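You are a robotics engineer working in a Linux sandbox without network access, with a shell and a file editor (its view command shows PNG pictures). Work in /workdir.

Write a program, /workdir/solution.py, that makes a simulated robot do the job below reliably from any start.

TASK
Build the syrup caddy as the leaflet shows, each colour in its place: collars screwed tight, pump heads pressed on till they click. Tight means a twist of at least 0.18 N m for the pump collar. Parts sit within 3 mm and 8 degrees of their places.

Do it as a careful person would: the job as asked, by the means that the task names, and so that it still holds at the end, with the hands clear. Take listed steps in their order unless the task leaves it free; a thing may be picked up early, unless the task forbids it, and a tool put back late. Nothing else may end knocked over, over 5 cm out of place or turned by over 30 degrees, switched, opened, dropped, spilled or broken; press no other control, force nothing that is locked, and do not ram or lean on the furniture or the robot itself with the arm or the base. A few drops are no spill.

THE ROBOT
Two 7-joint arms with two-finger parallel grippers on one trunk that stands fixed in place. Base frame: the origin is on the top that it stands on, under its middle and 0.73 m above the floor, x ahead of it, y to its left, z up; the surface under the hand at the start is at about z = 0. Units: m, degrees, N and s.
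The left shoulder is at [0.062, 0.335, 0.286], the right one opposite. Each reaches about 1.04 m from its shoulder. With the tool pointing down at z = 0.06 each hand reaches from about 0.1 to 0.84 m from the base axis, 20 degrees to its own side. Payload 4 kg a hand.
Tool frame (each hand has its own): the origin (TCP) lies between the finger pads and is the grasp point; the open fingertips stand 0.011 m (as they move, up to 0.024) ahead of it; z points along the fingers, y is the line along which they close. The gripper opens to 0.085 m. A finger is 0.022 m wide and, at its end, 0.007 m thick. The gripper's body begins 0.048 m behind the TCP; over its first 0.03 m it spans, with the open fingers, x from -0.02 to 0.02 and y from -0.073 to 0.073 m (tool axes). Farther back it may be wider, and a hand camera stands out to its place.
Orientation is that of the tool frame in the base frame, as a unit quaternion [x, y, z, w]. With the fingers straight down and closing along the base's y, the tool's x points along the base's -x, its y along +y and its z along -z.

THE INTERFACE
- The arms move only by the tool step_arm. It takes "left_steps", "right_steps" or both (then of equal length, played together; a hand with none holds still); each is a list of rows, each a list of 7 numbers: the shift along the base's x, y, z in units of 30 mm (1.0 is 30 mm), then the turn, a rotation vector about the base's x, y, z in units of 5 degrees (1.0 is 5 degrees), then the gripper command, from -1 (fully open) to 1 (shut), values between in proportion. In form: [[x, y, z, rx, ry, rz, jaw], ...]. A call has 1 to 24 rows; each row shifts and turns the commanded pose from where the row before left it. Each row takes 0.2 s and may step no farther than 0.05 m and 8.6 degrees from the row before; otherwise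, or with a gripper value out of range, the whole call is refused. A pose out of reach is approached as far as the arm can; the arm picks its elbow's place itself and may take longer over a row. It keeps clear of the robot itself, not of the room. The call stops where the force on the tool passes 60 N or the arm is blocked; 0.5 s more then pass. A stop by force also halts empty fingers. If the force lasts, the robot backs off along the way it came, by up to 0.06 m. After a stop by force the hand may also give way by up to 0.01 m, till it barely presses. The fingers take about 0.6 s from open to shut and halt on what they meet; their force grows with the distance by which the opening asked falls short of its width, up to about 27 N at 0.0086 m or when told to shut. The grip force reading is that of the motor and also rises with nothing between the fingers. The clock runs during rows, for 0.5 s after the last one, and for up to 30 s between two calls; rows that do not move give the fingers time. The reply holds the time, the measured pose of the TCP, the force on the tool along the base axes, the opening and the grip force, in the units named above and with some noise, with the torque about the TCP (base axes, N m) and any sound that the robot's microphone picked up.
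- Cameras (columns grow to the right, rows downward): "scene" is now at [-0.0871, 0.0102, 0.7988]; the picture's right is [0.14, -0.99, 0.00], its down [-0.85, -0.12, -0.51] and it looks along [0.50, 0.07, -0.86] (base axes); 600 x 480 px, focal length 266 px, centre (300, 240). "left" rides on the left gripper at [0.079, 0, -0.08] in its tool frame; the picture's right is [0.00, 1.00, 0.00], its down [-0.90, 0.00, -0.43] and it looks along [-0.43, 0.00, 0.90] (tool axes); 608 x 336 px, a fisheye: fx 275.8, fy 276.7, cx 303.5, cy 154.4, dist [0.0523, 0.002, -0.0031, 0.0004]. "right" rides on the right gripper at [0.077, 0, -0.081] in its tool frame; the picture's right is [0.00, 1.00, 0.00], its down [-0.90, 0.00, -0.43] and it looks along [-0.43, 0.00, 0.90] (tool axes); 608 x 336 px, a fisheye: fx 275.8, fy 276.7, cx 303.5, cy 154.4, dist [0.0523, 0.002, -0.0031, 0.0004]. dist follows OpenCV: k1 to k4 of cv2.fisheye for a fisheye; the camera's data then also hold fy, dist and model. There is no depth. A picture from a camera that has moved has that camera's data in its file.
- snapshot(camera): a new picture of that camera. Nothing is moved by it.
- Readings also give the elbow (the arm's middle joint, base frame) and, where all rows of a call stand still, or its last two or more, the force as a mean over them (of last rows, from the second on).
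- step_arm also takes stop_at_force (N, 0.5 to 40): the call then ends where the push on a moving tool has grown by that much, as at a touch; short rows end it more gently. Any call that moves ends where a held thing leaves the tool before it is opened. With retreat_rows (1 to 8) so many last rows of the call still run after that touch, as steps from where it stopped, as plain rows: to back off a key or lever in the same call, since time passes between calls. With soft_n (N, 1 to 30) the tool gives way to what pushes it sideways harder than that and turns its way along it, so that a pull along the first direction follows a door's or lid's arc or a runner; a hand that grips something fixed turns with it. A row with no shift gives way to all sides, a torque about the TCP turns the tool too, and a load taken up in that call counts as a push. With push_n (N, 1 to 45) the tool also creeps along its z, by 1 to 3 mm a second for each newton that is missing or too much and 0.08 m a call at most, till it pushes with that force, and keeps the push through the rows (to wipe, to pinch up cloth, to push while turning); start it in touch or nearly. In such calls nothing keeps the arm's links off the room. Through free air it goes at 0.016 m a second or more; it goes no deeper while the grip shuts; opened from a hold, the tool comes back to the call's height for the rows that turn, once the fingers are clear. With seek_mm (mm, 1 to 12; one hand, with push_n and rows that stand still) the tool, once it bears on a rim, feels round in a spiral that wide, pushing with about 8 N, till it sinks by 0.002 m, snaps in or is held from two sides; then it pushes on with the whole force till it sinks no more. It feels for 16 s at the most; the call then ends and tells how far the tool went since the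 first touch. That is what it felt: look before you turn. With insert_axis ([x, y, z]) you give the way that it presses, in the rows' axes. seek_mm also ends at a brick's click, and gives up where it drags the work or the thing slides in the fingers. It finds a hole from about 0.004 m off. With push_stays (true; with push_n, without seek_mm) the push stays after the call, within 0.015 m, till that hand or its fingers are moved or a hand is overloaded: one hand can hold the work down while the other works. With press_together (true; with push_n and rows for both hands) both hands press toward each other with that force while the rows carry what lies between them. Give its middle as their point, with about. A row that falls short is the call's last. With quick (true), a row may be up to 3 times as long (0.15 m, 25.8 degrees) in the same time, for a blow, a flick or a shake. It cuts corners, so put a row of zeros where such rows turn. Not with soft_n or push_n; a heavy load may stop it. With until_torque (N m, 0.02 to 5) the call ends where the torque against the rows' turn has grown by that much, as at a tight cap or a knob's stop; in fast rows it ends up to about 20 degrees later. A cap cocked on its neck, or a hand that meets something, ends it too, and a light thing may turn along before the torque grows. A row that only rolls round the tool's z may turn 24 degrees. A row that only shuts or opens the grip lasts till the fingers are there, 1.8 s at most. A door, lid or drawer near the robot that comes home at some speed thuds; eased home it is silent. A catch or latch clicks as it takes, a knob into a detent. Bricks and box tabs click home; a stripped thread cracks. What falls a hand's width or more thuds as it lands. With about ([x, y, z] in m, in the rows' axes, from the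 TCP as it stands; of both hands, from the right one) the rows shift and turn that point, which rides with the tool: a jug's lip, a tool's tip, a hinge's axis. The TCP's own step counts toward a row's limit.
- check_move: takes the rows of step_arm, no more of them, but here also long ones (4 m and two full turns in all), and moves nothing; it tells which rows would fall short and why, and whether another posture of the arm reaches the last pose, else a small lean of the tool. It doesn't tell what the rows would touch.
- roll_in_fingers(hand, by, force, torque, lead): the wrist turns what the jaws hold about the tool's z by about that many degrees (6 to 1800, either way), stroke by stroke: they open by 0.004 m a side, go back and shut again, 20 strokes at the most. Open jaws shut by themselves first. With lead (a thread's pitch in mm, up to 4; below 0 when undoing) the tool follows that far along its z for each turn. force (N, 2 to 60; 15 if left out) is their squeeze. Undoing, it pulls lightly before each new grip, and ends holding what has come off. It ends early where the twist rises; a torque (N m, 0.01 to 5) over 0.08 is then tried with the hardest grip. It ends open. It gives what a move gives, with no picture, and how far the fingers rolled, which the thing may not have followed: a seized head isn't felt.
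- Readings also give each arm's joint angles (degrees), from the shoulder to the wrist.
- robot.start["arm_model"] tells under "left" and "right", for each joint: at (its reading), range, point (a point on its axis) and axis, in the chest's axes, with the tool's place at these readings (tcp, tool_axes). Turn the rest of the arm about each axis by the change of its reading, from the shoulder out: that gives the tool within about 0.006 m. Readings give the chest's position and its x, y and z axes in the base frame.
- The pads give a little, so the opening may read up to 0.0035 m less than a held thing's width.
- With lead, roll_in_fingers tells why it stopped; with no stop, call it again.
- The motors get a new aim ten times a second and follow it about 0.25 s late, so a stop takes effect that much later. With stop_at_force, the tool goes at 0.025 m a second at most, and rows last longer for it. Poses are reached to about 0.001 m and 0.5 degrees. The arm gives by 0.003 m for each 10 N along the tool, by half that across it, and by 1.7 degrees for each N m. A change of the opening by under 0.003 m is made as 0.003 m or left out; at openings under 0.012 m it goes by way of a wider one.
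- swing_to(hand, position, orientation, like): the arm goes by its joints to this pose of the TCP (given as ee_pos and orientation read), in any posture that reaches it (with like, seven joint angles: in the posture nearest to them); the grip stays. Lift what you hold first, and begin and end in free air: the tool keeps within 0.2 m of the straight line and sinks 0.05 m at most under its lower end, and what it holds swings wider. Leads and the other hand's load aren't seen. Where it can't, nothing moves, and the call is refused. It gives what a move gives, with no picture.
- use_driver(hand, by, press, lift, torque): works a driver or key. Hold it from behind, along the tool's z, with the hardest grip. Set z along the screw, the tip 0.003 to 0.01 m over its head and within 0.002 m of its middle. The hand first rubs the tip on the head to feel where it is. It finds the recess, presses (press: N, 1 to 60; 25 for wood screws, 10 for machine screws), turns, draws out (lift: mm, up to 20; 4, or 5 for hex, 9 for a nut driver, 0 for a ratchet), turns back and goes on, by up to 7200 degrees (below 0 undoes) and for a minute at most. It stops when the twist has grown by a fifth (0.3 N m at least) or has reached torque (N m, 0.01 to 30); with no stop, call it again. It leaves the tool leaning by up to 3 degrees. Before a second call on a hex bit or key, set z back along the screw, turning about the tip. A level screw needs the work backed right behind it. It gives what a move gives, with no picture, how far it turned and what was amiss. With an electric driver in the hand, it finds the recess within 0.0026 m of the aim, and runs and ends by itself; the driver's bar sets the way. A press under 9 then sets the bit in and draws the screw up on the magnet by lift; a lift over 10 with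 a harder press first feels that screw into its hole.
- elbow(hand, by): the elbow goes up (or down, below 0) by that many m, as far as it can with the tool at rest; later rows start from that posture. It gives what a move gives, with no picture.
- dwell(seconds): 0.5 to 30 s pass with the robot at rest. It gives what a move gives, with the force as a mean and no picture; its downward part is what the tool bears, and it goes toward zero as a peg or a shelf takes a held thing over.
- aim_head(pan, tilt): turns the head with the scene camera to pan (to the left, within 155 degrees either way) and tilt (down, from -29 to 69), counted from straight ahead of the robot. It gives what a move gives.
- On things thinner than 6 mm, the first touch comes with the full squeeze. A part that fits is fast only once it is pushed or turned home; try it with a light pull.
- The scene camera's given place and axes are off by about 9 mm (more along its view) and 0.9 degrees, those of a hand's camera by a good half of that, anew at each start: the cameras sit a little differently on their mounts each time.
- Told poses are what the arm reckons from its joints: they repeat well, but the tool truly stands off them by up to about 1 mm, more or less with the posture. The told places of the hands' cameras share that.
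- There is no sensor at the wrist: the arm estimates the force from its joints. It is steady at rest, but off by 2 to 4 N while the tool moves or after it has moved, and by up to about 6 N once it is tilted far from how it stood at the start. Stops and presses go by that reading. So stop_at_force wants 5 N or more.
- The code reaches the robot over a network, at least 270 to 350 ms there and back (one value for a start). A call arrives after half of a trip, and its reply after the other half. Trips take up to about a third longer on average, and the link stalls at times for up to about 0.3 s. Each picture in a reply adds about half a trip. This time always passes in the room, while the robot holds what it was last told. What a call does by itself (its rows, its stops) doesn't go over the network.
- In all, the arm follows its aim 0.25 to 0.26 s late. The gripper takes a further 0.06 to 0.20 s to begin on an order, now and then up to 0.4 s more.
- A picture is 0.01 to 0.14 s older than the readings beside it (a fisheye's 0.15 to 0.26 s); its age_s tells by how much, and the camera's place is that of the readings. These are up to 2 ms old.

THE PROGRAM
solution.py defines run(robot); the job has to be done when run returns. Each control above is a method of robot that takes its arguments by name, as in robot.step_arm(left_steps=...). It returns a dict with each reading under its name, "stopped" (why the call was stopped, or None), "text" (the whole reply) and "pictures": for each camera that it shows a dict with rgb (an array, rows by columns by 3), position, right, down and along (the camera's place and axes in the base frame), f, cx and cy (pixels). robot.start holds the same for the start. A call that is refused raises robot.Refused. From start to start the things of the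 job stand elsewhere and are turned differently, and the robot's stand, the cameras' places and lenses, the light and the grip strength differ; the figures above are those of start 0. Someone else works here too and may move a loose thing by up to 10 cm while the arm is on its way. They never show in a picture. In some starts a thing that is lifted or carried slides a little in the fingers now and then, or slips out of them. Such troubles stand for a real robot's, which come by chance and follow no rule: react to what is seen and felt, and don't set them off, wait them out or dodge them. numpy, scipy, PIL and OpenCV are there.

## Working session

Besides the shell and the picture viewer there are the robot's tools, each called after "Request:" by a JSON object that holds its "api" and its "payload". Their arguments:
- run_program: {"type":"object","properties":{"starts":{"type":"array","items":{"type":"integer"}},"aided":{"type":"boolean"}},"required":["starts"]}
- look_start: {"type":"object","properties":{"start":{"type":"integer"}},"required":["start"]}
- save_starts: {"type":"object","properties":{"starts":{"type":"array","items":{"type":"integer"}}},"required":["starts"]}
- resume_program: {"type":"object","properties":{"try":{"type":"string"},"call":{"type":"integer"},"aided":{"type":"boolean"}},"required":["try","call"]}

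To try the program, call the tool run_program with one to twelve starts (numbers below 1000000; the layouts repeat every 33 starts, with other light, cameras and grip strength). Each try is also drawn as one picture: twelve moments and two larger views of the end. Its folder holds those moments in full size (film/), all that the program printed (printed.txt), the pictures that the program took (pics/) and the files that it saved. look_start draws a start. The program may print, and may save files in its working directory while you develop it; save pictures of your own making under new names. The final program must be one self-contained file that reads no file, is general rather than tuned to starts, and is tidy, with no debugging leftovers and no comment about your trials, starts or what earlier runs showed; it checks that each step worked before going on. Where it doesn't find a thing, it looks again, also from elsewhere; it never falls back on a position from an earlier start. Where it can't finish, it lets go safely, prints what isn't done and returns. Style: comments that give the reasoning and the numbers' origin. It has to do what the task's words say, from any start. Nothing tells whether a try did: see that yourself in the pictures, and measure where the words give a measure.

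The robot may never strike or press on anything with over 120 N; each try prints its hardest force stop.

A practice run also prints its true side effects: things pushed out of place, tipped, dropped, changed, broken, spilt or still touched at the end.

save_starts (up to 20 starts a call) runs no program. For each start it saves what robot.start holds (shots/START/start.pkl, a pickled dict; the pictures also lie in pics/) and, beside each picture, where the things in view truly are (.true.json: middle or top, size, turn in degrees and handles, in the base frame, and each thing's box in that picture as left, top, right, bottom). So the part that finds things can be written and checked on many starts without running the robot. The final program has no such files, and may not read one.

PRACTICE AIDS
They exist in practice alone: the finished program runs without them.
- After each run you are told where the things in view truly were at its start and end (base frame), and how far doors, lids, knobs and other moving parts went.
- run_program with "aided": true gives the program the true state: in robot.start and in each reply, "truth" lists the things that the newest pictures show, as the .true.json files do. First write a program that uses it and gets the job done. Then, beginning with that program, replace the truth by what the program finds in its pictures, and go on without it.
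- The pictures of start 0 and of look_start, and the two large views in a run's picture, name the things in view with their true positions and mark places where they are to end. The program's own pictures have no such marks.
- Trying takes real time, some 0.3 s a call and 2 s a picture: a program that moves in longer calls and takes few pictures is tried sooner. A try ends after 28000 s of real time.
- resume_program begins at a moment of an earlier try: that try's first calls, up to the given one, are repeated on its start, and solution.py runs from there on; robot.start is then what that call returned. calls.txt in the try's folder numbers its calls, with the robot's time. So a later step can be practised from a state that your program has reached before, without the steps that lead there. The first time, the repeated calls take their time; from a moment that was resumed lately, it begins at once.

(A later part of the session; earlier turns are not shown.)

Request:
{"api": "run_program", "payload": {"starts": [195,196,197,198,199,200,201,202,221,227,205,210]}}

```text
start 195: the program ran to its end; ended at 1376 s after 478 calls; force stops 0; side effects: none; picture: runs/037_start195/film.png
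truly, at the start (base frame, m): syrup caddy middle [0.34, -0.027, 0.023], turned -102.0 degrees; lime pump bottle middle [0.426, 0.211, 0.062], turned -22.0 degrees; syrup pump middle [0.257, -0.249, 0.078], turned -90.0 degrees; lime name plate middle [0.344, -0.367, 0.027], turned -90.0 degrees; mango pump bottle middle [0.625, 0.238, 0.053], turned 109.0 degrees; syrup pump middle [0.343, -0.248, 0.078], turned -90.0 degrees; mango name plate middle [0.43, -0.366, 0.027], turned -90.0 degrees; ginger pump bottle middle [0.192, 0.399, 0.053], turned -172.0 degrees; syrup pump middle [0.429, -0.247, 0.078], turned -90.0 degrees; ginger name plate middle [0.258, -0.368, 0.027], turned -90.0 degrees; pump collar middle [0.177, 0.215, 0.011], turned -148.0 degrees; pump head middle [0.502, -0.303, 0.01], turned 76.0 degrees; pump collar middle [0.299, 0.206, 0.02], turned -69.0 degrees; pump head middle [0.148, -0.41, 0.012], turned -62.0 degrees; pump collar middle [0.51, 0.327, 0.011], turned -103.0 degrees; pump head middle [0.342, -0.305, 0.021], turned -90.0 degrees
truly, at the end (base frame, m): syrup caddy middle [0.339, -0.027, 0.023], turned -102.0 degrees; lime pump bottle middle [0.374, 0.055, 0.066], turned -12.0 degrees; syrup pump middle [0.337, -0.116, 0.092], turned -70.0 degrees; lime name plate middle [0.32, 0.067, 0.031], turned 77.0 degrees; mango pump bottle middle [0.355, -0.031, 0.066], turned 78.0 degrees; syrup pump middle [0.356, -0.031, 0.092], turned -56.0 degrees; mango name plate middle [0.3, -0.019, 0.031], turned 78.0 degrees; ginger pump bottle middle [0.336, -0.116, 0.066], turned -103.0 degrees; syrup pump middle [0.374, 0.055, 0.092], turned -86.0 degrees; ginger name plate middle [0.282, -0.104, 0.031], turned 78.0 degrees; pump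 collar middle [0.374, 0.055, 0.116], turned 145.0 degrees; pump head middle [0.362, 0.058, 0.162], turned -101.0 degrees; pump collar middle [0.337, -0.116, 0.116], turned -65.0 degrees; pump head middle [0.343, -0.028, 0.162], turned -101.0 degrees; pump collar middle [0.355, -0.031, 0.116], turned 108.0 degrees; pump head middle [0.324, -0.113, 0.162], turned -102.0 degrees
The caddy is built.

start 196: the program ran to its end; ended at 1366 s after 443 calls; force stops 0; side effects: none; picture: runs/037_start196/film.png
truly, at the start (base frame, m): syrup caddy middle [0.38, 0.0, 0.023], turned -90.0 degrees; lime pump bottle middle [0.192, 0.291, 0.053], turned -60.0 degrees; syrup pump middle [0.296, -0.199, 0.078], turned -91.0 degrees; lime name plate middle [0.381, -0.319, 0.027], turned -91.0 degrees; mango pump bottle middle [0.564, 0.298, 0.053], turned -24.0 degrees; syrup pump middle [0.382, -0.2, 0.078], turned -91.0 degrees; mango name plate middle [0.467, -0.32, 0.027], turned -91.0 degrees; ginger pump bottle middle [0.425, 0.439, 0.053], turned 144.0 degrees; syrup pump middle [0.468, -0.201, 0.078], turned -91.0 degrees; ginger name plate middle [0.295, -0.318, 0.027], turned -91.0 degrees; pump collar middle [0.335, 0.177, 0.016], turned 109.0 degrees; pump head middle [0.45, -0.412, 0.012], turned 29.0 degrees; pump collar middle [0.488, 0.083, 0.011], turned 18.0 degrees; pump head middle [0.23, -0.404, 0.012], turned -60.0 degrees; pump collar middle [0.284, 0.401, 0.016], turned 75.0 degrees; pump head middle [0.38, -0.257, 0.021], turned -91.0 degrees
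truly, at the end (base frame, m): syrup caddy middle [0.38, 0.0, 0.023], turned -90.0 degrees; lime pump bottle middle [0.396, 0.088, 0.066], turned -90.0 degrees; syrup pump middle [0.396, -0.088, 0.092], turned -75.0 degrees; lime name plate middle [0.34, 0.088, 0.031], turned 90.0 degrees; mango pump bottle middle [0.396, 0.0, 0.066], turned -90.0 degrees; syrup pump middle [0.397, -0.001, 0.092], turned -87.0 degrees; mango name plate middle [0.34, 0.0, 0.031], turned 90.0 degrees; ginger pump bottle middle [0.396, -0.088, 0.066], turned 90.0 degrees; syrup pump middle [0.396, 0.088, 0.092], turned -92.0 degrees; ginger name plate middle [0.34, -0.088, 0.031], turned 90.0 degrees; pump collar middle [0.396, -0.088, 0.116], turned 36.0 degrees; pump head middle [0.383, 0.089, 0.162], turned -92.0 degrees; pump collar middle [0.396, 0.0, 0.116], turned 67.0 degrees; pump head middle [0.384, -0.001, 0.162], turned -90.0 degrees; pump collar middle [0.396, 0.088, 0.116], turned 20.0 degrees; pump head middle [0.383, -0.088, 0.162], turned -90.0 degrees
The caddy is built.

start 197: the program ran to its end; ended at 1330 s after 437 calls; force stops 0; side effects: none; picture: runs/037_start197/film.png
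truly, at the start (base frame, m): syrup caddy middle [0.392, 0.007, 0.023], turned -89.0 degrees; lime pump bottle middle [0.475, 0.348, 0.062], turned -109.0 degrees; syrup pump middle [0.304, -0.215, 0.078], turned -90.0 degrees; lime name plate middle [0.39, -0.334, 0.027], turned -90.0 degrees; mango pump bottle middle [0.65, 0.313, 0.053], turned -7.0 degrees; syrup pump middle [0.39, -0.215, 0.078], turned -90.0 degrees; mango name plate middle [0.476, -0.334, 0.027], turned -90.0 degrees; ginger pump bottle middle [0.16, 0.325, 0.053], turned 78.0 degrees; syrup pump middle [0.476, -0.215, 0.078], turned -90.0 degrees; ginger name plate middle [0.304, -0.334, 0.027], turned -90.0 degrees; pump collar middle [0.299, 0.197, 0.02], turned 47.0 degrees; pump head middle [0.608, -0.294, 0.012], turned 51.0 degrees; pump collar middle [0.223, 0.45, 0.011], turned -155.0 degrees; pump head middle [0.197, -0.182, 0.012], turned 121.0 degrees; pump collar middle [0.389, 0.401, 0.016], turned -17.0 degrees; pump head middle [0.389, -0.272, 0.021], turned -90.0 degrees
truly, at the end (base frame, m): syrup caddy middle [0.392, 0.007, 0.023], turned -89.0 degrees; lime pump bottle middle [0.407, 0.096, 0.066], turned -179.0 degrees; syrup pump middle [0.409, -0.08, 0.092], turned -54.0 degrees; lime name plate middle [0.35, 0.095, 0.031], turned 91.0 degrees; mango pump bottle middle [0.408, 0.007, 0.066], turned 1.0 degrees; syrup pump middle [0.407, 0.096, 0.092], turned -59.0 degrees; mango name plate middle [0.351, 0.007, 0.031], turned 90.0 degrees; ginger pump bottle middle [0.409, -0.08, 0.066], turned 91.0 degrees; syrup pump middle [0.408, 0.007, 0.092], turned -57.0 degrees; ginger name plate middle [0.353, -0.081, 0.031], turned 91.0 degrees; pump collar middle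 [0.409, -0.08, 0.116], turned 3.0 degrees; pump head middle [0.394, 0.096, 0.162], turned -88.0 degrees; pump collar middle [0.408, 0.007, 0.116], turned -150.0 degrees; pump head middle [0.395, 0.007, 0.162], turned -87.0 degrees; pump collar middle [0.407, 0.096, 0.116], turned -91.0 degrees; pump head middle [0.396, -0.081, 0.162], turned -89.0 degrees
The caddy is built.

start 198: the program ran to its end; ended at 1860 s after 647 calls; force stops 0; side effects: none; picture: runs/037_start198/film.png
truly, at the start (base frame, m): syrup caddy middle [0.337, 0.064, 0.023], turned -99.0 degrees; lime pump bottle middle [0.422, 0.333, 0.062], turned 111.0 degrees; syrup pump middle [0.255, -0.149, 0.078], turned -88.0 degrees; lime name plate middle [0.346, -0.265, 0.027], turned -88.0 degrees; mango pump bottle middle [0.35, 0.461, 0.062], turned 137.0 degrees; syrup pump middle [0.341, -0.146, 0.078], turned -88.0 degrees; mango name plate middle [0.432, -0.262, 0.027], turned -88.0 degrees; ginger pump bottle middle [0.333, 0.299, 0.062], turned -53.0 degrees; syrup pump middle [0.427, -0.143, 0.078], turned -88.0 degrees; ginger name plate middle [0.26, -0.268, 0.027], turned -88.0 degrees; pump collar middle [0.184, 0.306, 0.02], turned 113.0 degrees; pump head middle [0.486, -0.367, 0.012], turned -99.0 degrees; pump collar middle [0.454, -0.008, 0.011], turned -146.0 degrees; pump head middle [0.276, -0.359, 0.012], turned 76.0 degrees; pump collar middle [0.453, 0.127, 0.011], turned -112.0 degrees; pump head middle [0.343, -0.203, 0.021], turned -88.0 degrees
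truly, at the end (base frame, m): syrup caddy middle [0.337, 0.065, 0.023], turned -99.0 degrees; lime pump bottle middle [0.367, 0.15, 0.066], turned 81.0 degrees; syrup pump middle [0.339, -0.025, 0.092], turned -86.0 degrees; lime name plate middle [0.311, 0.159, 0.031], turned 81.0 degrees; mango pump bottle middle [0.353, 0.062, 0.066], turned 81.0 degrees; syrup pump middle [0.353, 0.062, 0.092], turned -63.0 degrees; mango name plate middle [0.297, 0.071, 0.031], turned 81.0 degrees; ginger pump bottle middle [0.339, -0.025, 0.066], turned -99.0 degrees; syrup pump middle [0.367, 0.15, 0.092], turned 8.0 degrees; ginger name plate middle [0.323, -0.114, 0.011], turned 29.0 degrees; pump collar middle [0.367, 0.15, 0.116], turned 67.0 degrees; pump head middle [0.354, 0.151, 0.162], turned -98.0 degrees; pump collar middle [0.353, 0.062, 0.116], turned -166.0 degrees; pump head middle [0.34, 0.064, 0.162], turned -98.0 degrees; pump collar middle [0.339, -0.025, 0.116], turned 165.0 degrees; pump head middle [0.327, -0.023, 0.162], turned -99.0 degrees
Trying again: the fingers didn't close on the black collar as they should.
Trying again: the ginger plate slipped out of the fingers.
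Trying again: no way was found to get the ginger plate to its place.
Trying again: no way was found to get the ginger plate to its place.
Trying again: the fingers didn't close on the ginger plate as they should.
Trying again: the fingers didn't close on the ginger plate as they should.
Trying again: the fingers didn't close on the ginger plate as they should.
Trying again: no way was found to get the ginger plate to its place.
Trying again: no way was found to get the ginger plate to its place.
Trying again: no way was found to get the ginger plate to its place.
Trying again: no way was found to get the ginger plate to its place.
Stopped: the ginger plate couldn't be built in. Not done: plate (ginger)

start 199: the program ran to its end; ended at 2269 s after 816 calls; force stops 0; side effects: none; picture: runs/037_start199/film.png
truly, at the start (base frame, m): syrup caddy middle [0.38, -0.05, 0.023], turned -90.0 degrees; lime pump bottle middle [0.487, 0.086, 0.053], turned -148.0 degrees; syrup pump middle [0.289, -0.261, 0.078], turned -92.0 degrees; lime name plate middle [0.37, -0.383, 0.027], turned -92.0 degrees; mango pump bottle middle [0.558, 0.357, 0.026], turned 96.0 degrees; syrup pump middle [0.375, -0.265, 0.078], turned -92.0 degrees; mango name plate middle [0.456, -0.386, 0.027], turned -92.0 degrees; ginger pump bottle middle [0.168, 0.224, 0.026], turned 101.0 degrees; syrup pump middle [0.461, -0.268, 0.078], turned -92.0 degrees; ginger name plate middle [0.284, -0.38, 0.027], turned -92.0 degrees; pump collar middle [0.219, 0.023, 0.011], turned 45.0 degrees; pump head middle [0.498, -0.09, 0.012], turned 153.0 degrees; pump collar middle [0.355, 0.144, 0.016], turned -32.0 degrees; pump head middle [0.612, -0.308, 0.012], turned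 13.0 degrees; pump collar middle [0.431, 0.309, 0.02], turned -174.0 degrees; pump head middle [0.372, -0.321, 0.021], turned -92.0 degrees
truly, at the end (base frame, m): syrup caddy middle [0.379, -0.05, 0.023], turned -91.0 degrees; lime pump bottle middle [0.396, 0.037, 0.066], turned 179.0 degrees; syrup pump middle [0.394, -0.138, 0.092], turned -49.0 degrees; lime name plate middle [0.34, 0.038, 0.031], turned 89.0 degrees; mango pump bottle middle [0.395, -0.05, 0.066], turned 0.0 degrees; syrup pump middle [0.395, -0.05, 0.092], turned -76.0 degrees; mango name plate middle [0.339, -0.05, 0.031], turned 90.0 degrees; ginger pump bottle middle [0.394, -0.138, 0.066], turned -1.0 degrees; ginger name plate middle [0.338, -0.138, 0.031], turned 89.0 degrees; pump collar middle [0.395, -0.05, 0.116], turned -16.0 degrees; pump head middle [0.383, 0.037, 0.162], turned -90.0 degrees; pump collar middle [0.394, -0.138, 0.116], turned -72.0 degrees; pump head middle [0.382, -0.051, 0.162], turned -88.0 degrees; pump collar middle [0.396, 0.037, 0.116], turned 114.0 degrees; pump head middle [0.381, -0.138, 0.162], turned -91.0 degrees
Trying again: the ginger plate slipped out of the fingers.
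Trying again: the ginger plate doesn't seem to sit right.
Trying again: the lime plate slipped out of the fingers.
Trying again: the lime plate slipped out of the fingers.
Trying again: the lime plate slipped out of the fingers.
Trying again: no way was found to get the lime plate to its place.
Trying again: no way was found to get the lime plate to its place.
While freeing the hand: no way was found to get the lime plate to its place.
Trying again: the lime plate slipped out of the fingers.
The caddy is built.

start 200: the program ran to its end; ended at 1528 s after 526 calls; force stops 0; side effects: none; picture: runs/037_start200/film.png
truly, at the start (base frame, m): syrup caddy middle [0.38, -0.05, 0.023], turned -90.0 degrees; lime pump bottle middle [0.389, 0.392, 0.053], turned -154.0 degrees; syrup pump middle [0.298, -0.261, 0.078], turned -86.0 degrees; lime name plate middle [0.392, -0.374, 0.027], turned -86.0 degrees; mango pump bottle middle [0.619, 0.272, 0.053], turned -91.0 degrees; syrup pump middle [0.384, -0.255, 0.078], turned -86.0 degrees; mango name plate middle [0.478, -0.368, 0.027], turned -86.0 degrees; ginger pump bottle middle [0.486, 0.076, 0.053], turned -13.0 degrees; syrup pump middle [0.47, -0.249, 0.078], turned -86.0 degrees; ginger name plate middle [0.306, -0.38, 0.027], turned -86.0 degrees; pump collar middle [0.269, 0.04, 0.011], turned 62.0 degrees; pump head middle [0.265, -0.449, 0.012], turned -174.0 degrees; pump collar middle [0.366, 0.144, 0.02], turned -149.0 degrees; pump head middle [0.562, -0.349, 0.012], turned 170.0 degrees; pump collar middle [0.42, 0.307, 0.02], turned 16.0 degrees; pump head middle [0.387, -0.312, 0.021], turned -86.0 degrees
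truly, at the end (base frame, m): syrup caddy middle [0.38, -0.05, 0.023], turned -90.0 degrees; lime pump bottle middle [0.396, 0.038, 0.066], turned 180.0 degrees; syrup pump middle [0.397, -0.051, 0.092], turned -86.0 degrees; lime name plate middle [0.34, 0.038, 0.031], turned 90.0 degrees; mango pump bottle middle [0.396, -0.05, 0.066], turned -180.0 degrees; syrup pump middle [0.396, 0.038, 0.092], turned -29.0 degrees; mango name plate middle [0.34, -0.05, 0.031], turned 89.0 degrees; ginger pump bottle middle [0.397, -0.138, 0.066], turned 0.0 degrees; syrup pump middle [0.397, -0.138, 0.092], turned -49.0 degrees; ginger name plate middle [0.34, -0.138, 0.031], turned 90.0 degrees; pump collar middle [0.397, -0.138, 0.116], turned -44.0 degrees; pump head middle [0.383, 0.038, 0.162], turned -89.0 degrees; pump collar middle [0.396, -0.05, 0.116], turned 104.0 degrees; pump head middle [0.384, -0.051, 0.162], turned -90.0 degrees; pump collar middle [0.396, 0.038, 0.116], turned -23.0 degrees; pump head middle [0.384, -0.137, 0.162], turned -91.0 degrees
Trying again: the mango head slipped out of the fingers.
The caddy is built.

start 201: the program ran to its end; ended at 3332 s after 1034 calls; force stops 0; side effects: none; picture: runs/037_start201/film.png
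truly, at the start (base frame, m): syrup caddy middle [0.354, 0.02, 0.023], turned -105.0 degrees; lime pump bottle middle [0.238, 0.435, 0.053], turned -179.0 degrees; syrup pump middle [0.254, -0.215, 0.078], turned -90.0 degrees; lime name plate middle [0.34, -0.334, 0.027], turned -90.0 degrees; mango pump bottle middle [0.438, 0.417, 0.062], turned 32.0 degrees; syrup pump middle [0.34, -0.215, 0.078], turned -90.0 degrees; mango name plate middle [0.426, -0.334, 0.027], turned -90.0 degrees; ginger pump bottle middle [0.349, 0.398, 0.062], turned -10.0 degrees; syrup pump middle [0.426, -0.215, 0.078], turned -90.0 degrees; ginger name plate middle [0.254, -0.334, 0.027], turned -90.0 degrees; pump collar middle [0.286, 0.228, 0.02], turned -168.0 degrees; pump head middle [0.495, -0.393, 0.012], turned 75.0 degrees; pump collar middle [0.428, 0.327, 0.02], turned -77.0 degrees; pump head middle [0.108, -0.175, 0.012], turned 66.0 degrees; pump head middle [0.339, -0.272, 0.021], turned -90.0 degrees; caddy leaflet middle [0.595, 0.0, 0.133], turned -90.0 degrees
truly, at the end (base frame, m): syrup caddy middle [0.354, 0.02, 0.023], turned -105.0 degrees; lime pump bottle middle [0.392, 0.101, 0.066], turned 75.0 degrees; syrup pump middle [0.346, -0.07, 0.092], turned -112.0 degrees; lime name plate middle [0.339, -0.334, 0.027], turned -90.0 degrees; mango pump bottle middle [0.37, 0.016, 0.066], turned -14.0 degrees; syrup pump middle [0.37, 0.016, 0.092], turned -29.0 degrees; mango name plate middle [0.425, -0.334, 0.027], turned -90.0 degrees; ginger pump bottle middle [0.347, -0.07, 0.066], turned -15.0 degrees; syrup pump middle [0.392, 0.101, 0.092], turned -92.0 degrees; ginger name plate middle [0.253, -0.335, 0.027], turned -90.0 degrees; pump collar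 middle [0.37, 0.016, 0.116], turned 75.0 degrees; pump head middle [0.379, 0.105, 0.162], turned -105.0 degrees; pump collar middle [0.392, 0.101, 0.116], turned -94.0 degrees; pump head middle [-0.036, -0.282, 0.012], turned 79.0 degrees; pump collar middle [0.347, -0.07, 0.116], turned -132.0 degrees; pump head middle [0.334, -0.066, 0.162], turned -104.0 degrees
Trying again: the mango head slipped out of the fingers.
Trying again: the mango head can't be found.
Trying again: the mango head can't be found.
Trying again: the mango head can't be found.
Trying again: the mango head can't be found.
Trying again: the mango head can't be found.
Trying again: the mango head can't be found.
Trying again: the mango head can't be found.
Trying again: the mango head can't be found.
Trying again: the mango head can't be found.
Stopped: the mango head couldn't be built in. Not done: head (mango), plate (lime), plate (mango), plate (ginger)

start 202: the program ran to its end; ended at 1514 s after 532 calls; force stops 0; side effects: none; picture: runs/037_start202/film.png
truly, at the start (base frame, m): syrup caddy middle [0.352, -0.049, 0.023], turned -86.0 degrees; lime pump bottle middle [0.411, 0.202, 0.062], turned -157.0 degrees; syrup pump middle [0.258, -0.255, 0.078], turned -92.0 degrees; lime name plate middle [0.341, -0.377, 0.027], turned -92.0 degrees; mango pump bottle middle [0.386, 0.386, 0.053], turned -62.0 degrees; syrup pump middle [0.344, -0.258, 0.078], turned -92.0 degrees; mango name plate middle [0.427, -0.379, 0.027], turned -92.0 degrees; ginger pump bottle middle [0.178, 0.321, 0.059], turned -50.0 degrees; syrup pump middle [0.43, -0.26, 0.078], turned -92.0 degrees; ginger name plate middle [0.255, -0.374, 0.027], turned -92.0 degrees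; pump collar middle [0.235, -0.021, 0.011], turned 1.0 degrees; pump head middle [0.172, -0.44, 0.012], turned -140.0 degrees; pump collar middle [0.222, 0.4, 0.011], turned 73.0 degrees; pump head middle [0.319, -0.465, 0.012], turned 176.0 degrees; pump collar middle [0.51, 0.289, 0.011], turned 128.0 degrees; pump head middle [0.342, -0.315, 0.021], turned -92.0 degrees
truly, at the end (base frame, m): syrup caddy middle [0.352, -0.049, 0.023], turned -86.0 degrees; lime pump bottle middle [0.362, 0.04, 0.066], turned -176.0 degrees; syrup pump middle [0.374, -0.135, 0.092], turned -100.0 degrees; lime name plate middle [0.306, 0.036, 0.031], turned 94.0 degrees; mango pump bottle middle [0.368, -0.047, 0.066], turned -86.0 degrees; syrup pump middle [0.368, -0.047, 0.092], turned -66.0 degrees; mango name plate middle [0.312, -0.052, 0.031], turned 94.0 degrees; ginger pump bottle middle [0.374, -0.135, 0.066], turned 94.0 degrees; syrup pump middle [0.362, 0.04, 0.092], turned -16.0 degrees; ginger name plate middle [0.317, -0.139, 0.031], turned 94.0 degrees; pump collar middle [0.374, -0.135, 0.116], turned 23.0 degrees; pump head middle [0.349, 0.039, 0.162], turned -86.0 degrees; pump collar middle [0.368, -0.047, 0.116], turned 58.0 degrees; pump head middle [0.355, -0.048, 0.162], turned -87.0 degrees; pump collar middle [0.362, 0.04, 0.116], turned 110.0 degrees; pump head middle [0.361, -0.136, 0.162], turned -87.0 degrees
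Trying again: the ginger bottle doesn't seem to sit right.
The caddy is built.

start 221: the program ran to its end; ended at 1498 s after 517 calls; force stops 0; side effects: none; picture: runs/037_start221/film.png
truly, at the start (base frame, m): syrup caddy middle [0.38, 0.0, 0.023], turned -90.0 degrees; lime pump bottle middle [0.49, 0.122, 0.053], turned -129.0 degrees; syrup pump middle [0.303, -0.23, 0.078], turned -87.0 degrees; lime name plate middle [0.396, -0.345, 0.027], turned -87.0 degrees; mango pump bottle middle [0.162, 0.344, 0.053], turned -39.0 degrees; syrup pump middle [0.389, -0.226, 0.078], turned -87.0 degrees; mango name plate middle [0.482, -0.34, 0.027], turned -87.0 degrees; ginger pump bottle middle [0.374, 0.204, 0.062], turned -50.0 degrees; syrup pump middle [0.475, -0.221, 0.078], turned -87.0 degrees; ginger name plate middle [0.31, -0.349, 0.027], turned -87.0 degrees; pump collar middle [0.253, 0.011, 0.011], turned -35.0 degrees; pump head middle [0.306, -0.284, 0.021], turned 84.0 degrees; pump collar middle [0.248, 0.451, 0.011], turned 3.0 degrees; pump head middle [0.216, -0.155, 0.012], turned 144.0 degrees; pump collar middle [0.498, -0.072, 0.011], turned -118.0 degrees; pump head middle [0.391, -0.283, 0.021], turned -87.0 degrees
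truly, at the end (base frame, m): syrup caddy middle [0.38, 0.0, 0.023], turned -90.0 degrees; lime pump bottle middle [0.396, 0.087, 0.066], turned -90.0 degrees; syrup pump middle [0.397, -0.088, 0.092], turned -99.0 degrees; lime name plate middle [0.34, 0.088, 0.031], turned 90.0 degrees; mango pump bottle middle [0.396, -0.001, 0.066], turned 0.0 degrees; syrup pump middle [0.397, 0.087, 0.092], turned -61.0 degrees; mango name plate middle [0.542, -0.22, 0.002], turned -77.0 degrees; ginger pump bottle middle [0.396, -0.088, 0.066], turned -90.0 degrees; syrup pump middle [0.396, 0.0, 0.092], turned -44.0 degrees; ginger name plate middle [0.34, -0.088, 0.031], turned 90.0 degrees; pump collar middle [0.396, -0.088, 0.116], turned -75.0 degrees; pump head middle [0.384, 0.087, 0.162], turned -91.0 degrees; pump collar middle [0.396, 0.087, 0.116], turned 27.0 degrees; pump head middle [0.383, -0.001, 0.162], turned -89.0 degrees; pump collar middle [0.396, -0.001, 0.116], turned -11.0 degrees; pump head middle [0.384, -0.088, 0.162], turned -89.0 degrees
Trying again: the mango plate slipped out of the fingers.
Trying again: the mango plate slipped out of the fingers.
Trying again: no way was found to get the mango plate to its place.
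Trying again: the fingers didn't close on the mango plate as they should.
Trying again: no way was found to get the mango plate to its place.
Trying again: no way was found to get the mango plate to its place.
Trying again: no way was found to get the mango plate to its place.
Trying again: no way was found to get the mango plate to its place.
Trying again: no way was found to get the mango plate to its place.
Trying again: no way was found to get the mango plate to its place.
Stopped: the mango plate couldn't be built in. Not done: plate (mango)

start 227: the program ran to its end; ended at 1562 s after 532 calls; force stops 0; side effects: none; picture: runs/037_start227/film.png
truly, at the start (base frame, m): syrup caddy middle [0.393, 0.042, 0.023], turned -91.0 degrees; lime pump bottle middle [0.44, 0.329, 0.062], turned 144.0 degrees; syrup pump middle [0.295, -0.16, 0.078], turned -98.0 degrees; lime name plate middle [0.362, -0.291, 0.027], turned -98.0 degrees; mango pump bottle middle [0.431, 0.186, 0.053], turned -179.0 degrees; syrup pump middle [0.38, -0.173, 0.078], turned -98.0 degrees; mango name plate middle [0.447, -0.303, 0.027], turned -98.0 degrees; ginger pump bottle middle [0.315, 0.492, 0.053], turned -77.0 degrees; syrup pump middle [0.465, -0.186, 0.078], turned -98.0 degrees; ginger name plate middle [0.277, -0.278, 0.027], turned -98.0 degrees; pump collar middle [0.272, 0.309, 0.02], turned -174.0 degrees; pump head middle [0.631, -0.206, 0.012], turned 66.0 degrees; pump collar middle [0.513, 0.37, 0.02], turned -167.0 degrees; pump head middle [0.245, -0.223, 0.021], turned -168.0 degrees; pump collar middle [0.213, 0.418, 0.011], turned -63.0 degrees; pump head middle [0.37, -0.229, 0.021], turned -98.0 degrees
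truly, at the end (base frame, m): syrup caddy middle [0.393, 0.042, 0.023], turned -91.0 degrees; lime pump bottle middle [0.411, 0.13, 0.066], turned 89.0 degrees; syrup pump middle [0.411, 0.13, 0.092], turned -24.0 degrees; lime name plate middle [0.355, 0.131, 0.031], turned 88.0 degrees; mango pump bottle middle [0.41, 0.041, 0.066], turned -91.0 degrees; syrup pump middle [0.409, -0.046, 0.092], turned -73.0 degrees; mango name plate middle [0.353, 0.043, 0.031], turned 89.0 degrees; ginger pump bottle middle [0.408, -0.046, 0.066], turned -91.0 degrees; syrup pump middle [0.409, 0.041, 0.092], turned -42.0 degrees; ginger name plate middle [0.352, -0.045, 0.031], turned 88.0 degrees; pump collar middle [0.408, -0.046, 0.116], turned -155.0 degrees; pump head middle [0.398, 0.13, 0.162], turned -88.0 degrees; pump collar middle [0.41, 0.041, 0.116], turned 162.0 degrees; pump head middle [0.396, 0.042, 0.162], turned -93.0 degrees; pump collar middle [0.411, 0.13, 0.116], turned -75.0 degrees; pump head middle [0.396, -0.046, 0.162], turned -91.0 degrees
The caddy is built.

start 205: the program ran to its end; ended at 1370 s after 460 calls; force stops 0; side effects: none; picture: runs/037_start205/film.png
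truly, at the start (base frame, m): syrup caddy middle [0.382, 0.003, 0.023], turned -94.0 degrees; lime pump bottle middle [0.407, 0.368, 0.062], turned -1.0 degrees; syrup pump middle [0.304, -0.215, 0.078], turned -90.0 degrees; lime name plate middle [0.39, -0.334, 0.027], turned -90.0 degrees; mango pump bottle middle [0.528, 0.434, 0.026], turned -117.0 degrees; syrup pump middle [0.39, -0.215, 0.078], turned -90.0 degrees; mango name plate middle [0.476, -0.334, 0.027], turned -90.0 degrees; ginger pump bottle middle [0.497, 0.106, 0.053], turned -165.0 degrees; syrup pump middle [0.476, -0.215, 0.078], turned -90.0 degrees; ginger name plate middle [0.304, -0.334, 0.027], turned -90.0 degrees; pump collar middle [0.208, 0.071, 0.011], turned 88.0 degrees; pump head middle [0.629, -0.31, 0.012], turned 77.0 degrees; pump collar middle [0.563, 0.301, 0.011], turned -2.0 degrees; pump head middle [0.199, -0.17, 0.012], turned 114.0 degrees; pump collar middle [0.338, 0.411, 0.011], turned 79.0 degrees; pump head middle [0.389, -0.272, 0.021], turned -90.0 degrees
truly, at the end (base frame, m): syrup caddy middle [0.382, 0.003, 0.023], turned -94.0 degrees; lime pump bottle middle [0.405, 0.09, 0.066], turned -4.0 degrees; syrup pump middle [0.398, 0.001, 0.092], turned -42.0 degrees; lime name plate middle [0.348, 0.094, 0.031], turned 85.0 degrees; mango pump bottle middle [0.398, 0.001, 0.066], turned 86.0 degrees; syrup pump middle [0.405, 0.09, 0.092], turned -39.0 degrees; mango name plate middle [0.342, 0.006, 0.031], turned 85.0 degrees; ginger pump bottle middle [0.391, -0.086, 0.066], turned 175.0 degrees; ginger name plate middle [0.335, -0.081, 0.031], turned 85.0 degrees; pump collar middle [0.391, -0.086, 0.116], turned 101.0 degrees; pump head middle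 [0.392, 0.091, 0.162], turned -96.0 degrees; pump collar middle [0.405, 0.09, 0.116], turned -46.0 degrees; pump head middle [0.385, 0.002, 0.162], turned -92.0 degrees; pump collar middle [0.398, 0.001, 0.116], turned -60.0 degrees; pump head middle [0.379, -0.085, 0.162], turned -94.0 degrees
The caddy is built.

start 210: the program ran to its end; ended at 1453 s after 486 calls; force stops 0; side effects: none; picture: runs/037_start210/film.png
truly, at the start (base frame, m): syrup caddy middle [0.395, -0.012, 0.023], turned -88.0 degrees; lime pump bottle middle [0.198, 0.342, 0.053], turned -57.0 degrees; syrup pump middle [0.304, -0.215, 0.078], turned -90.0 degrees; lime name plate middle [0.39, -0.334, 0.027], turned -90.0 degrees; mango pump bottle middle [0.484, 0.323, 0.062], turned -36.0 degrees; syrup pump middle [0.39, -0.215, 0.078], turned -90.0 degrees; mango name plate middle [0.476, -0.334, 0.027], turned -90.0 degrees; ginger pump bottle middle [0.417, 0.206, 0.062], turned 0.0 degrees; syrup pump middle [0.476, -0.215, 0.078], turned -90.0 degrees; ginger name plate middle [0.304, -0.334, 0.027], turned -90.0 degrees; pump collar middle [0.202, 0.148, 0.011], turned 124.0 degrees; pump head middle [0.343, -0.408, 0.012], turned 47.0 degrees; pump collar middle [0.501, 0.181, 0.017], turned 138.0 degrees; pump head middle [0.196, -0.321, 0.012], turned -15.0 degrees; pump collar middle [0.615, 0.345, 0.011], turned -117.0 degrees; pump head middle [0.389, -0.272, 0.021], turned -90.0 degrees
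truly, at the end (base frame, m): syrup caddy middle [0.395, -0.012, 0.023], turned -88.0 degrees; lime pump bottle middle [0.409, 0.076, 0.066], turned -88.0 degrees; syrup pump middle [0.415, -0.099, 0.092], turned -60.0 degrees; lime name plate middle [0.353, 0.075, 0.031], turned 91.0 degrees; mango pump bottle middle [0.412, -0.011, 0.066], turned -88.0 degrees; syrup pump middle [0.409, 0.076, 0.092], turned -73.0 degrees; mango name plate middle [0.356, -0.013, 0.031], turned 92.0 degrees; ginger pump bottle middle [0.415, -0.1, 0.066], turned 2.0 degrees; syrup pump middle [0.412, -0.011, 0.092], turned -82.0 degrees; ginger name plate middle [0.358, -0.101, 0.031], turned 91.0 degrees; pump collar middle [0.412, -0.011, 0.116], turned -83.0 degrees; pump head middle [0.396, 0.076, 0.162], turned -90.0 degrees; pump collar middle [0.415, -0.1, 0.116], turned 105.0 degrees; pump head middle [0.399, -0.011, 0.162], turned -90.0 degrees; pump collar middle [0.409, 0.076, 0.116], turned -100.0 degrees; pump head middle [0.402, -0.1, 0.162], turned -87.0 degrees
The caddy is built.
```

```bash
cd /workdir; cat dev/pics.py; for r in 198 221; do echo == $r; grep -c . runs/037_start$r/calls.txt; done; head -3 runs/037_start198/calls.txt; ls runs/037_start198; awk '$1>420' runs/037_start221/calls.txt | awk '{printf "%s:%s:%s ", $1,$2,substr($4,1,4)}'
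```

```text
"""contact sheet of a run's pictures by call number: pics.py RUN c0 c1 [cols] [scale]"""
import sys,glob,cv2,numpy as np
run,c0,c1=sys.argv[1],int(sys.argv[2]),int(sys.argv[3]); cols=int(sys.argv[4]) if len(sys.argv)>4 else 3; k=float(sys.argv[5]) if len(sys.argv)>5 else 1
calls=[l.split() for l in open(f'runs/{run}/calls.txt') if 'snapshot' in l]
pics=[p for p in sorted(glob.glob(f'runs/{run}/pics/*.png'),key=lambda p:int(p.split('/')[-1].split('_')[0])) if '/000_' not in p]
print(len(calls),len(pics))
ims=[]
for c,p in zip(calls,pics):
    if c0<=int(c[0])<=c1:
        im=cv2.imread(p); im=(255*(im/255.)**.7).astype(np.uint8); im=cv2.resize(im,None,fx=k,fy=k,interpolation=cv2.INTER_AREA if k<1 else cv2.INTER_CUBIC)
        cv2.putText(im,f'c{c[0]} {p[-13:-4]}',(4,16),0,.55,(0,255,255),2); ims.append(im)
h,w=ims[0].shape[:2]; S=np.zeros((-(-len(ims)//cols)*h,cols*w,3),np.uint8)
for j,i in enumerate(ims): S[j//cols*h:][:h,j%cols*w:][:,:w]=i
cv2.imwrite('tmp/pics.png',S)
== 198
647
== 221
517
1 8.1 s swing_to
2 10.6 s swing_to
3 13.2 s swing_to
calls.txt
film
film.png
pics
printed.txt
solution.py
421:1267.0:swin 422:1267.3:snap 423:1273.9:step 424:1274.2:snap 425:1276.5:step 426:1278.2:step 427:1280.5:swin 428:1280.8:snap 429:1287.6:step 430:1288.7:step 431:1289.0:snap 432:1290.9:step 433:1292.0:step 434:1295.4:step 435:1296.6:step 436:1298.8:step 437:1300.6:step 438:1303.4:step 439:1304.4:step 440:1305.5:step 441:1309.6:swin 442:1310.0:snap 443:1319.3:swin 444:1319.6:snap 445:1324.0:swin 446:1324.3:snap 447:1333.9:swin 448:1334.2:snap 449:1337.7:swin 450:1338.0:snap 451:1341.2:swin 452:1341.6:snap 453:1344.6:step 454:1347.6:swin 455:1347.9:snap 456:1354.7:step 457:1356.2:step 458:1356.6:snap 459:1358.5:step 460:1361.9:step 461:1363.2:step 462:1365.5:step 463:1366.9:step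 464:1368.3:step 465:1369.9:step 466:1371.8:step 467:1374.5:swin 468:1377.1:swin 469:1379.5:swin 470:1382.0:swin 471:1382.3:snap 472:1387.1:swin 473:1387.4:snap 474:1390.8:swin 475:1391.1:snap 476:1401.4:swin 477:1401.8:snap 478:1405.4:swin 479:1405.7:snap 480:1408.1:swin 481:1410.2:swin 482:1412.3:swin 483:1412.7:snap 484:1417.3:swin 485:1419.3:swin 486:1423.0:swin 487:1423.3:snap 488:1426.5:swin 489:1426.8:snap 490:1431.2:swin 491:1431.5:snap 492:1440.9:swin 493:1441.2:snap 494:1444.8:swin 495:1445.2:snap 496:1447.5:swin 497:1449.6:swin 498:1451.8:swin 499:1452.2:snap 500:1457.1:swin 501:1459.5:swin 502:1462.4:swin 503:1462.7:snap 504:1465.9:swin 505:1466.2:snap 506:1470.6:swin 507:1470.9:snap 508:1479.7:swin 509:1480.0:snap 510:1483.7:swin 511:1484.0:snap 512:1486.4:swin 513:1488.5:swin 514:1490.6:swin 515:1490.9:snap 516:1495.8:swin 517:1498.2:swin 
```

View /workdir/runs/037_start221/film.png

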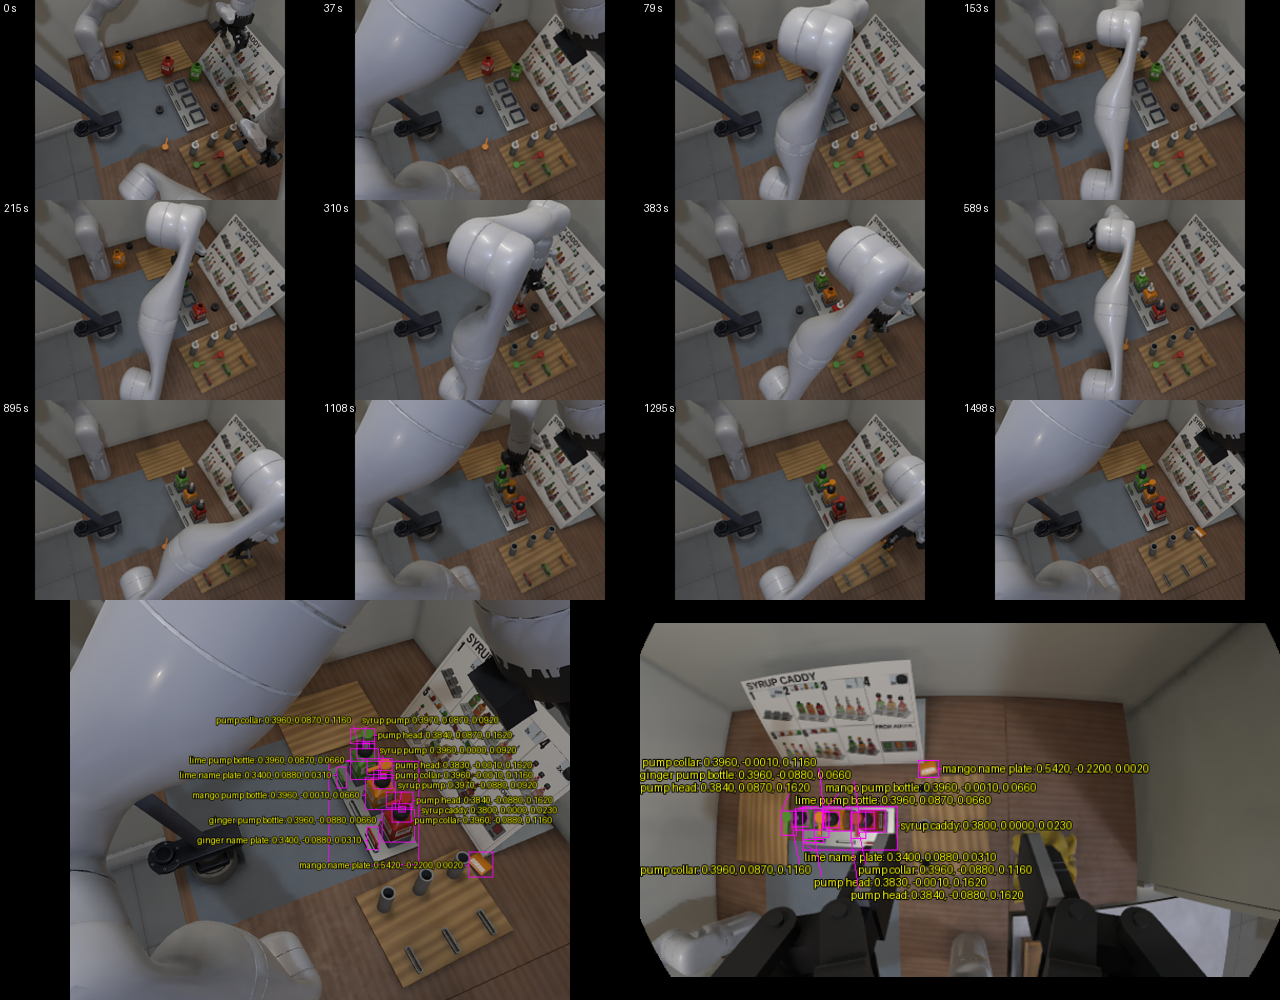

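```bash
cd /workdir; python3 dev/pics.py 037_start221 427 475 3 1
```

```text
133 133
```

View /workdir/tmp/pics.png

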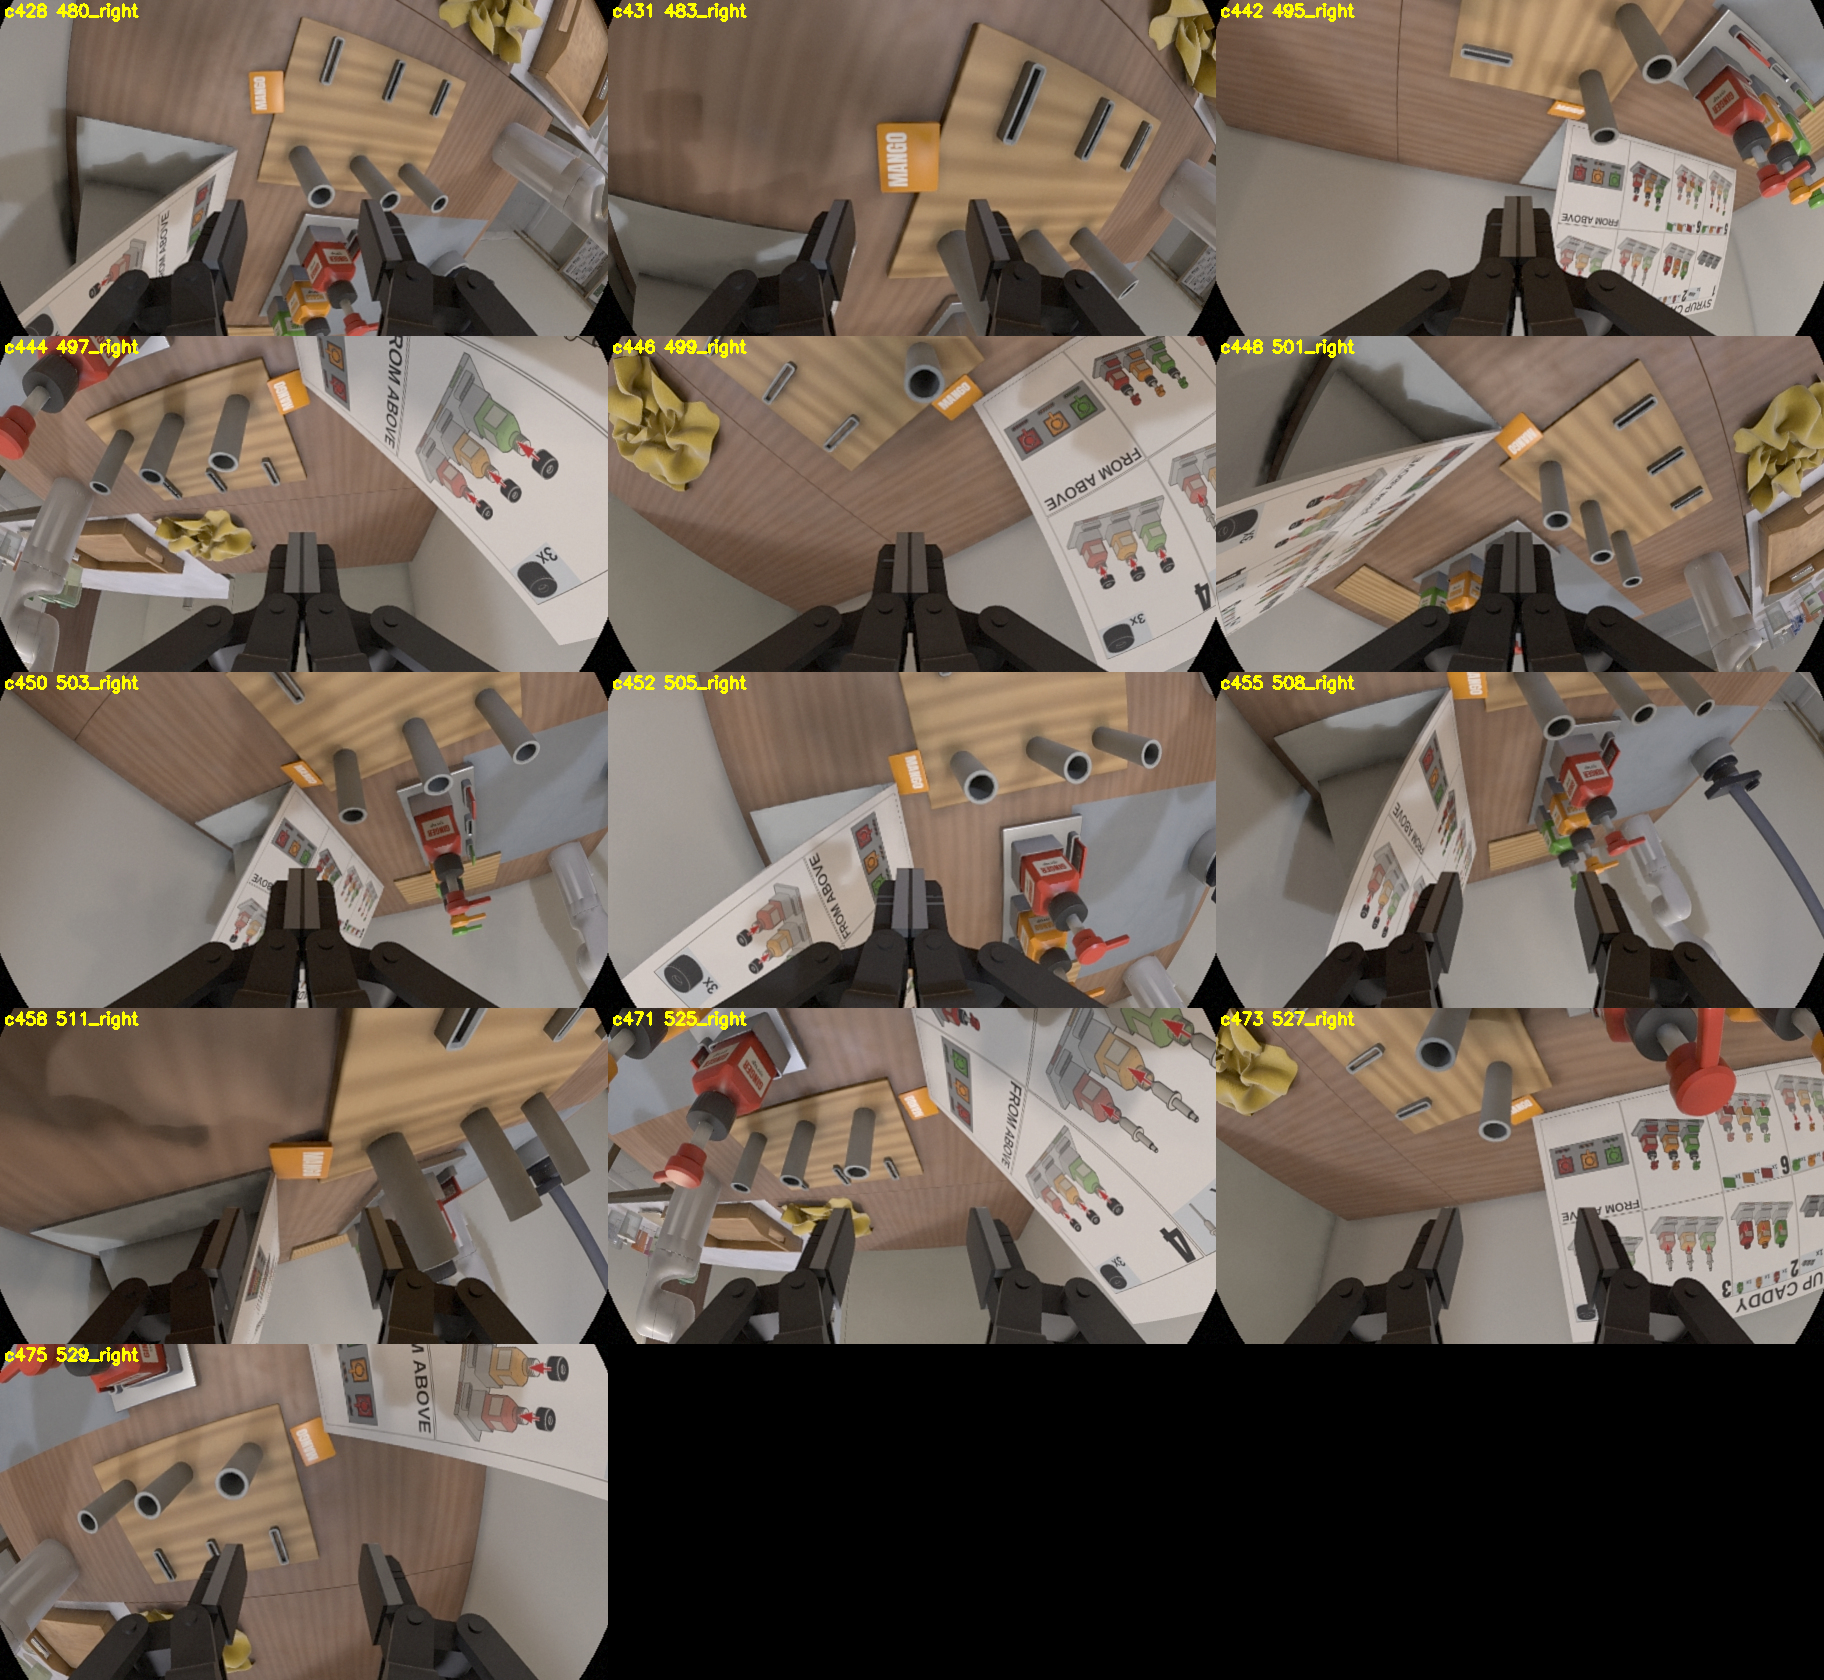

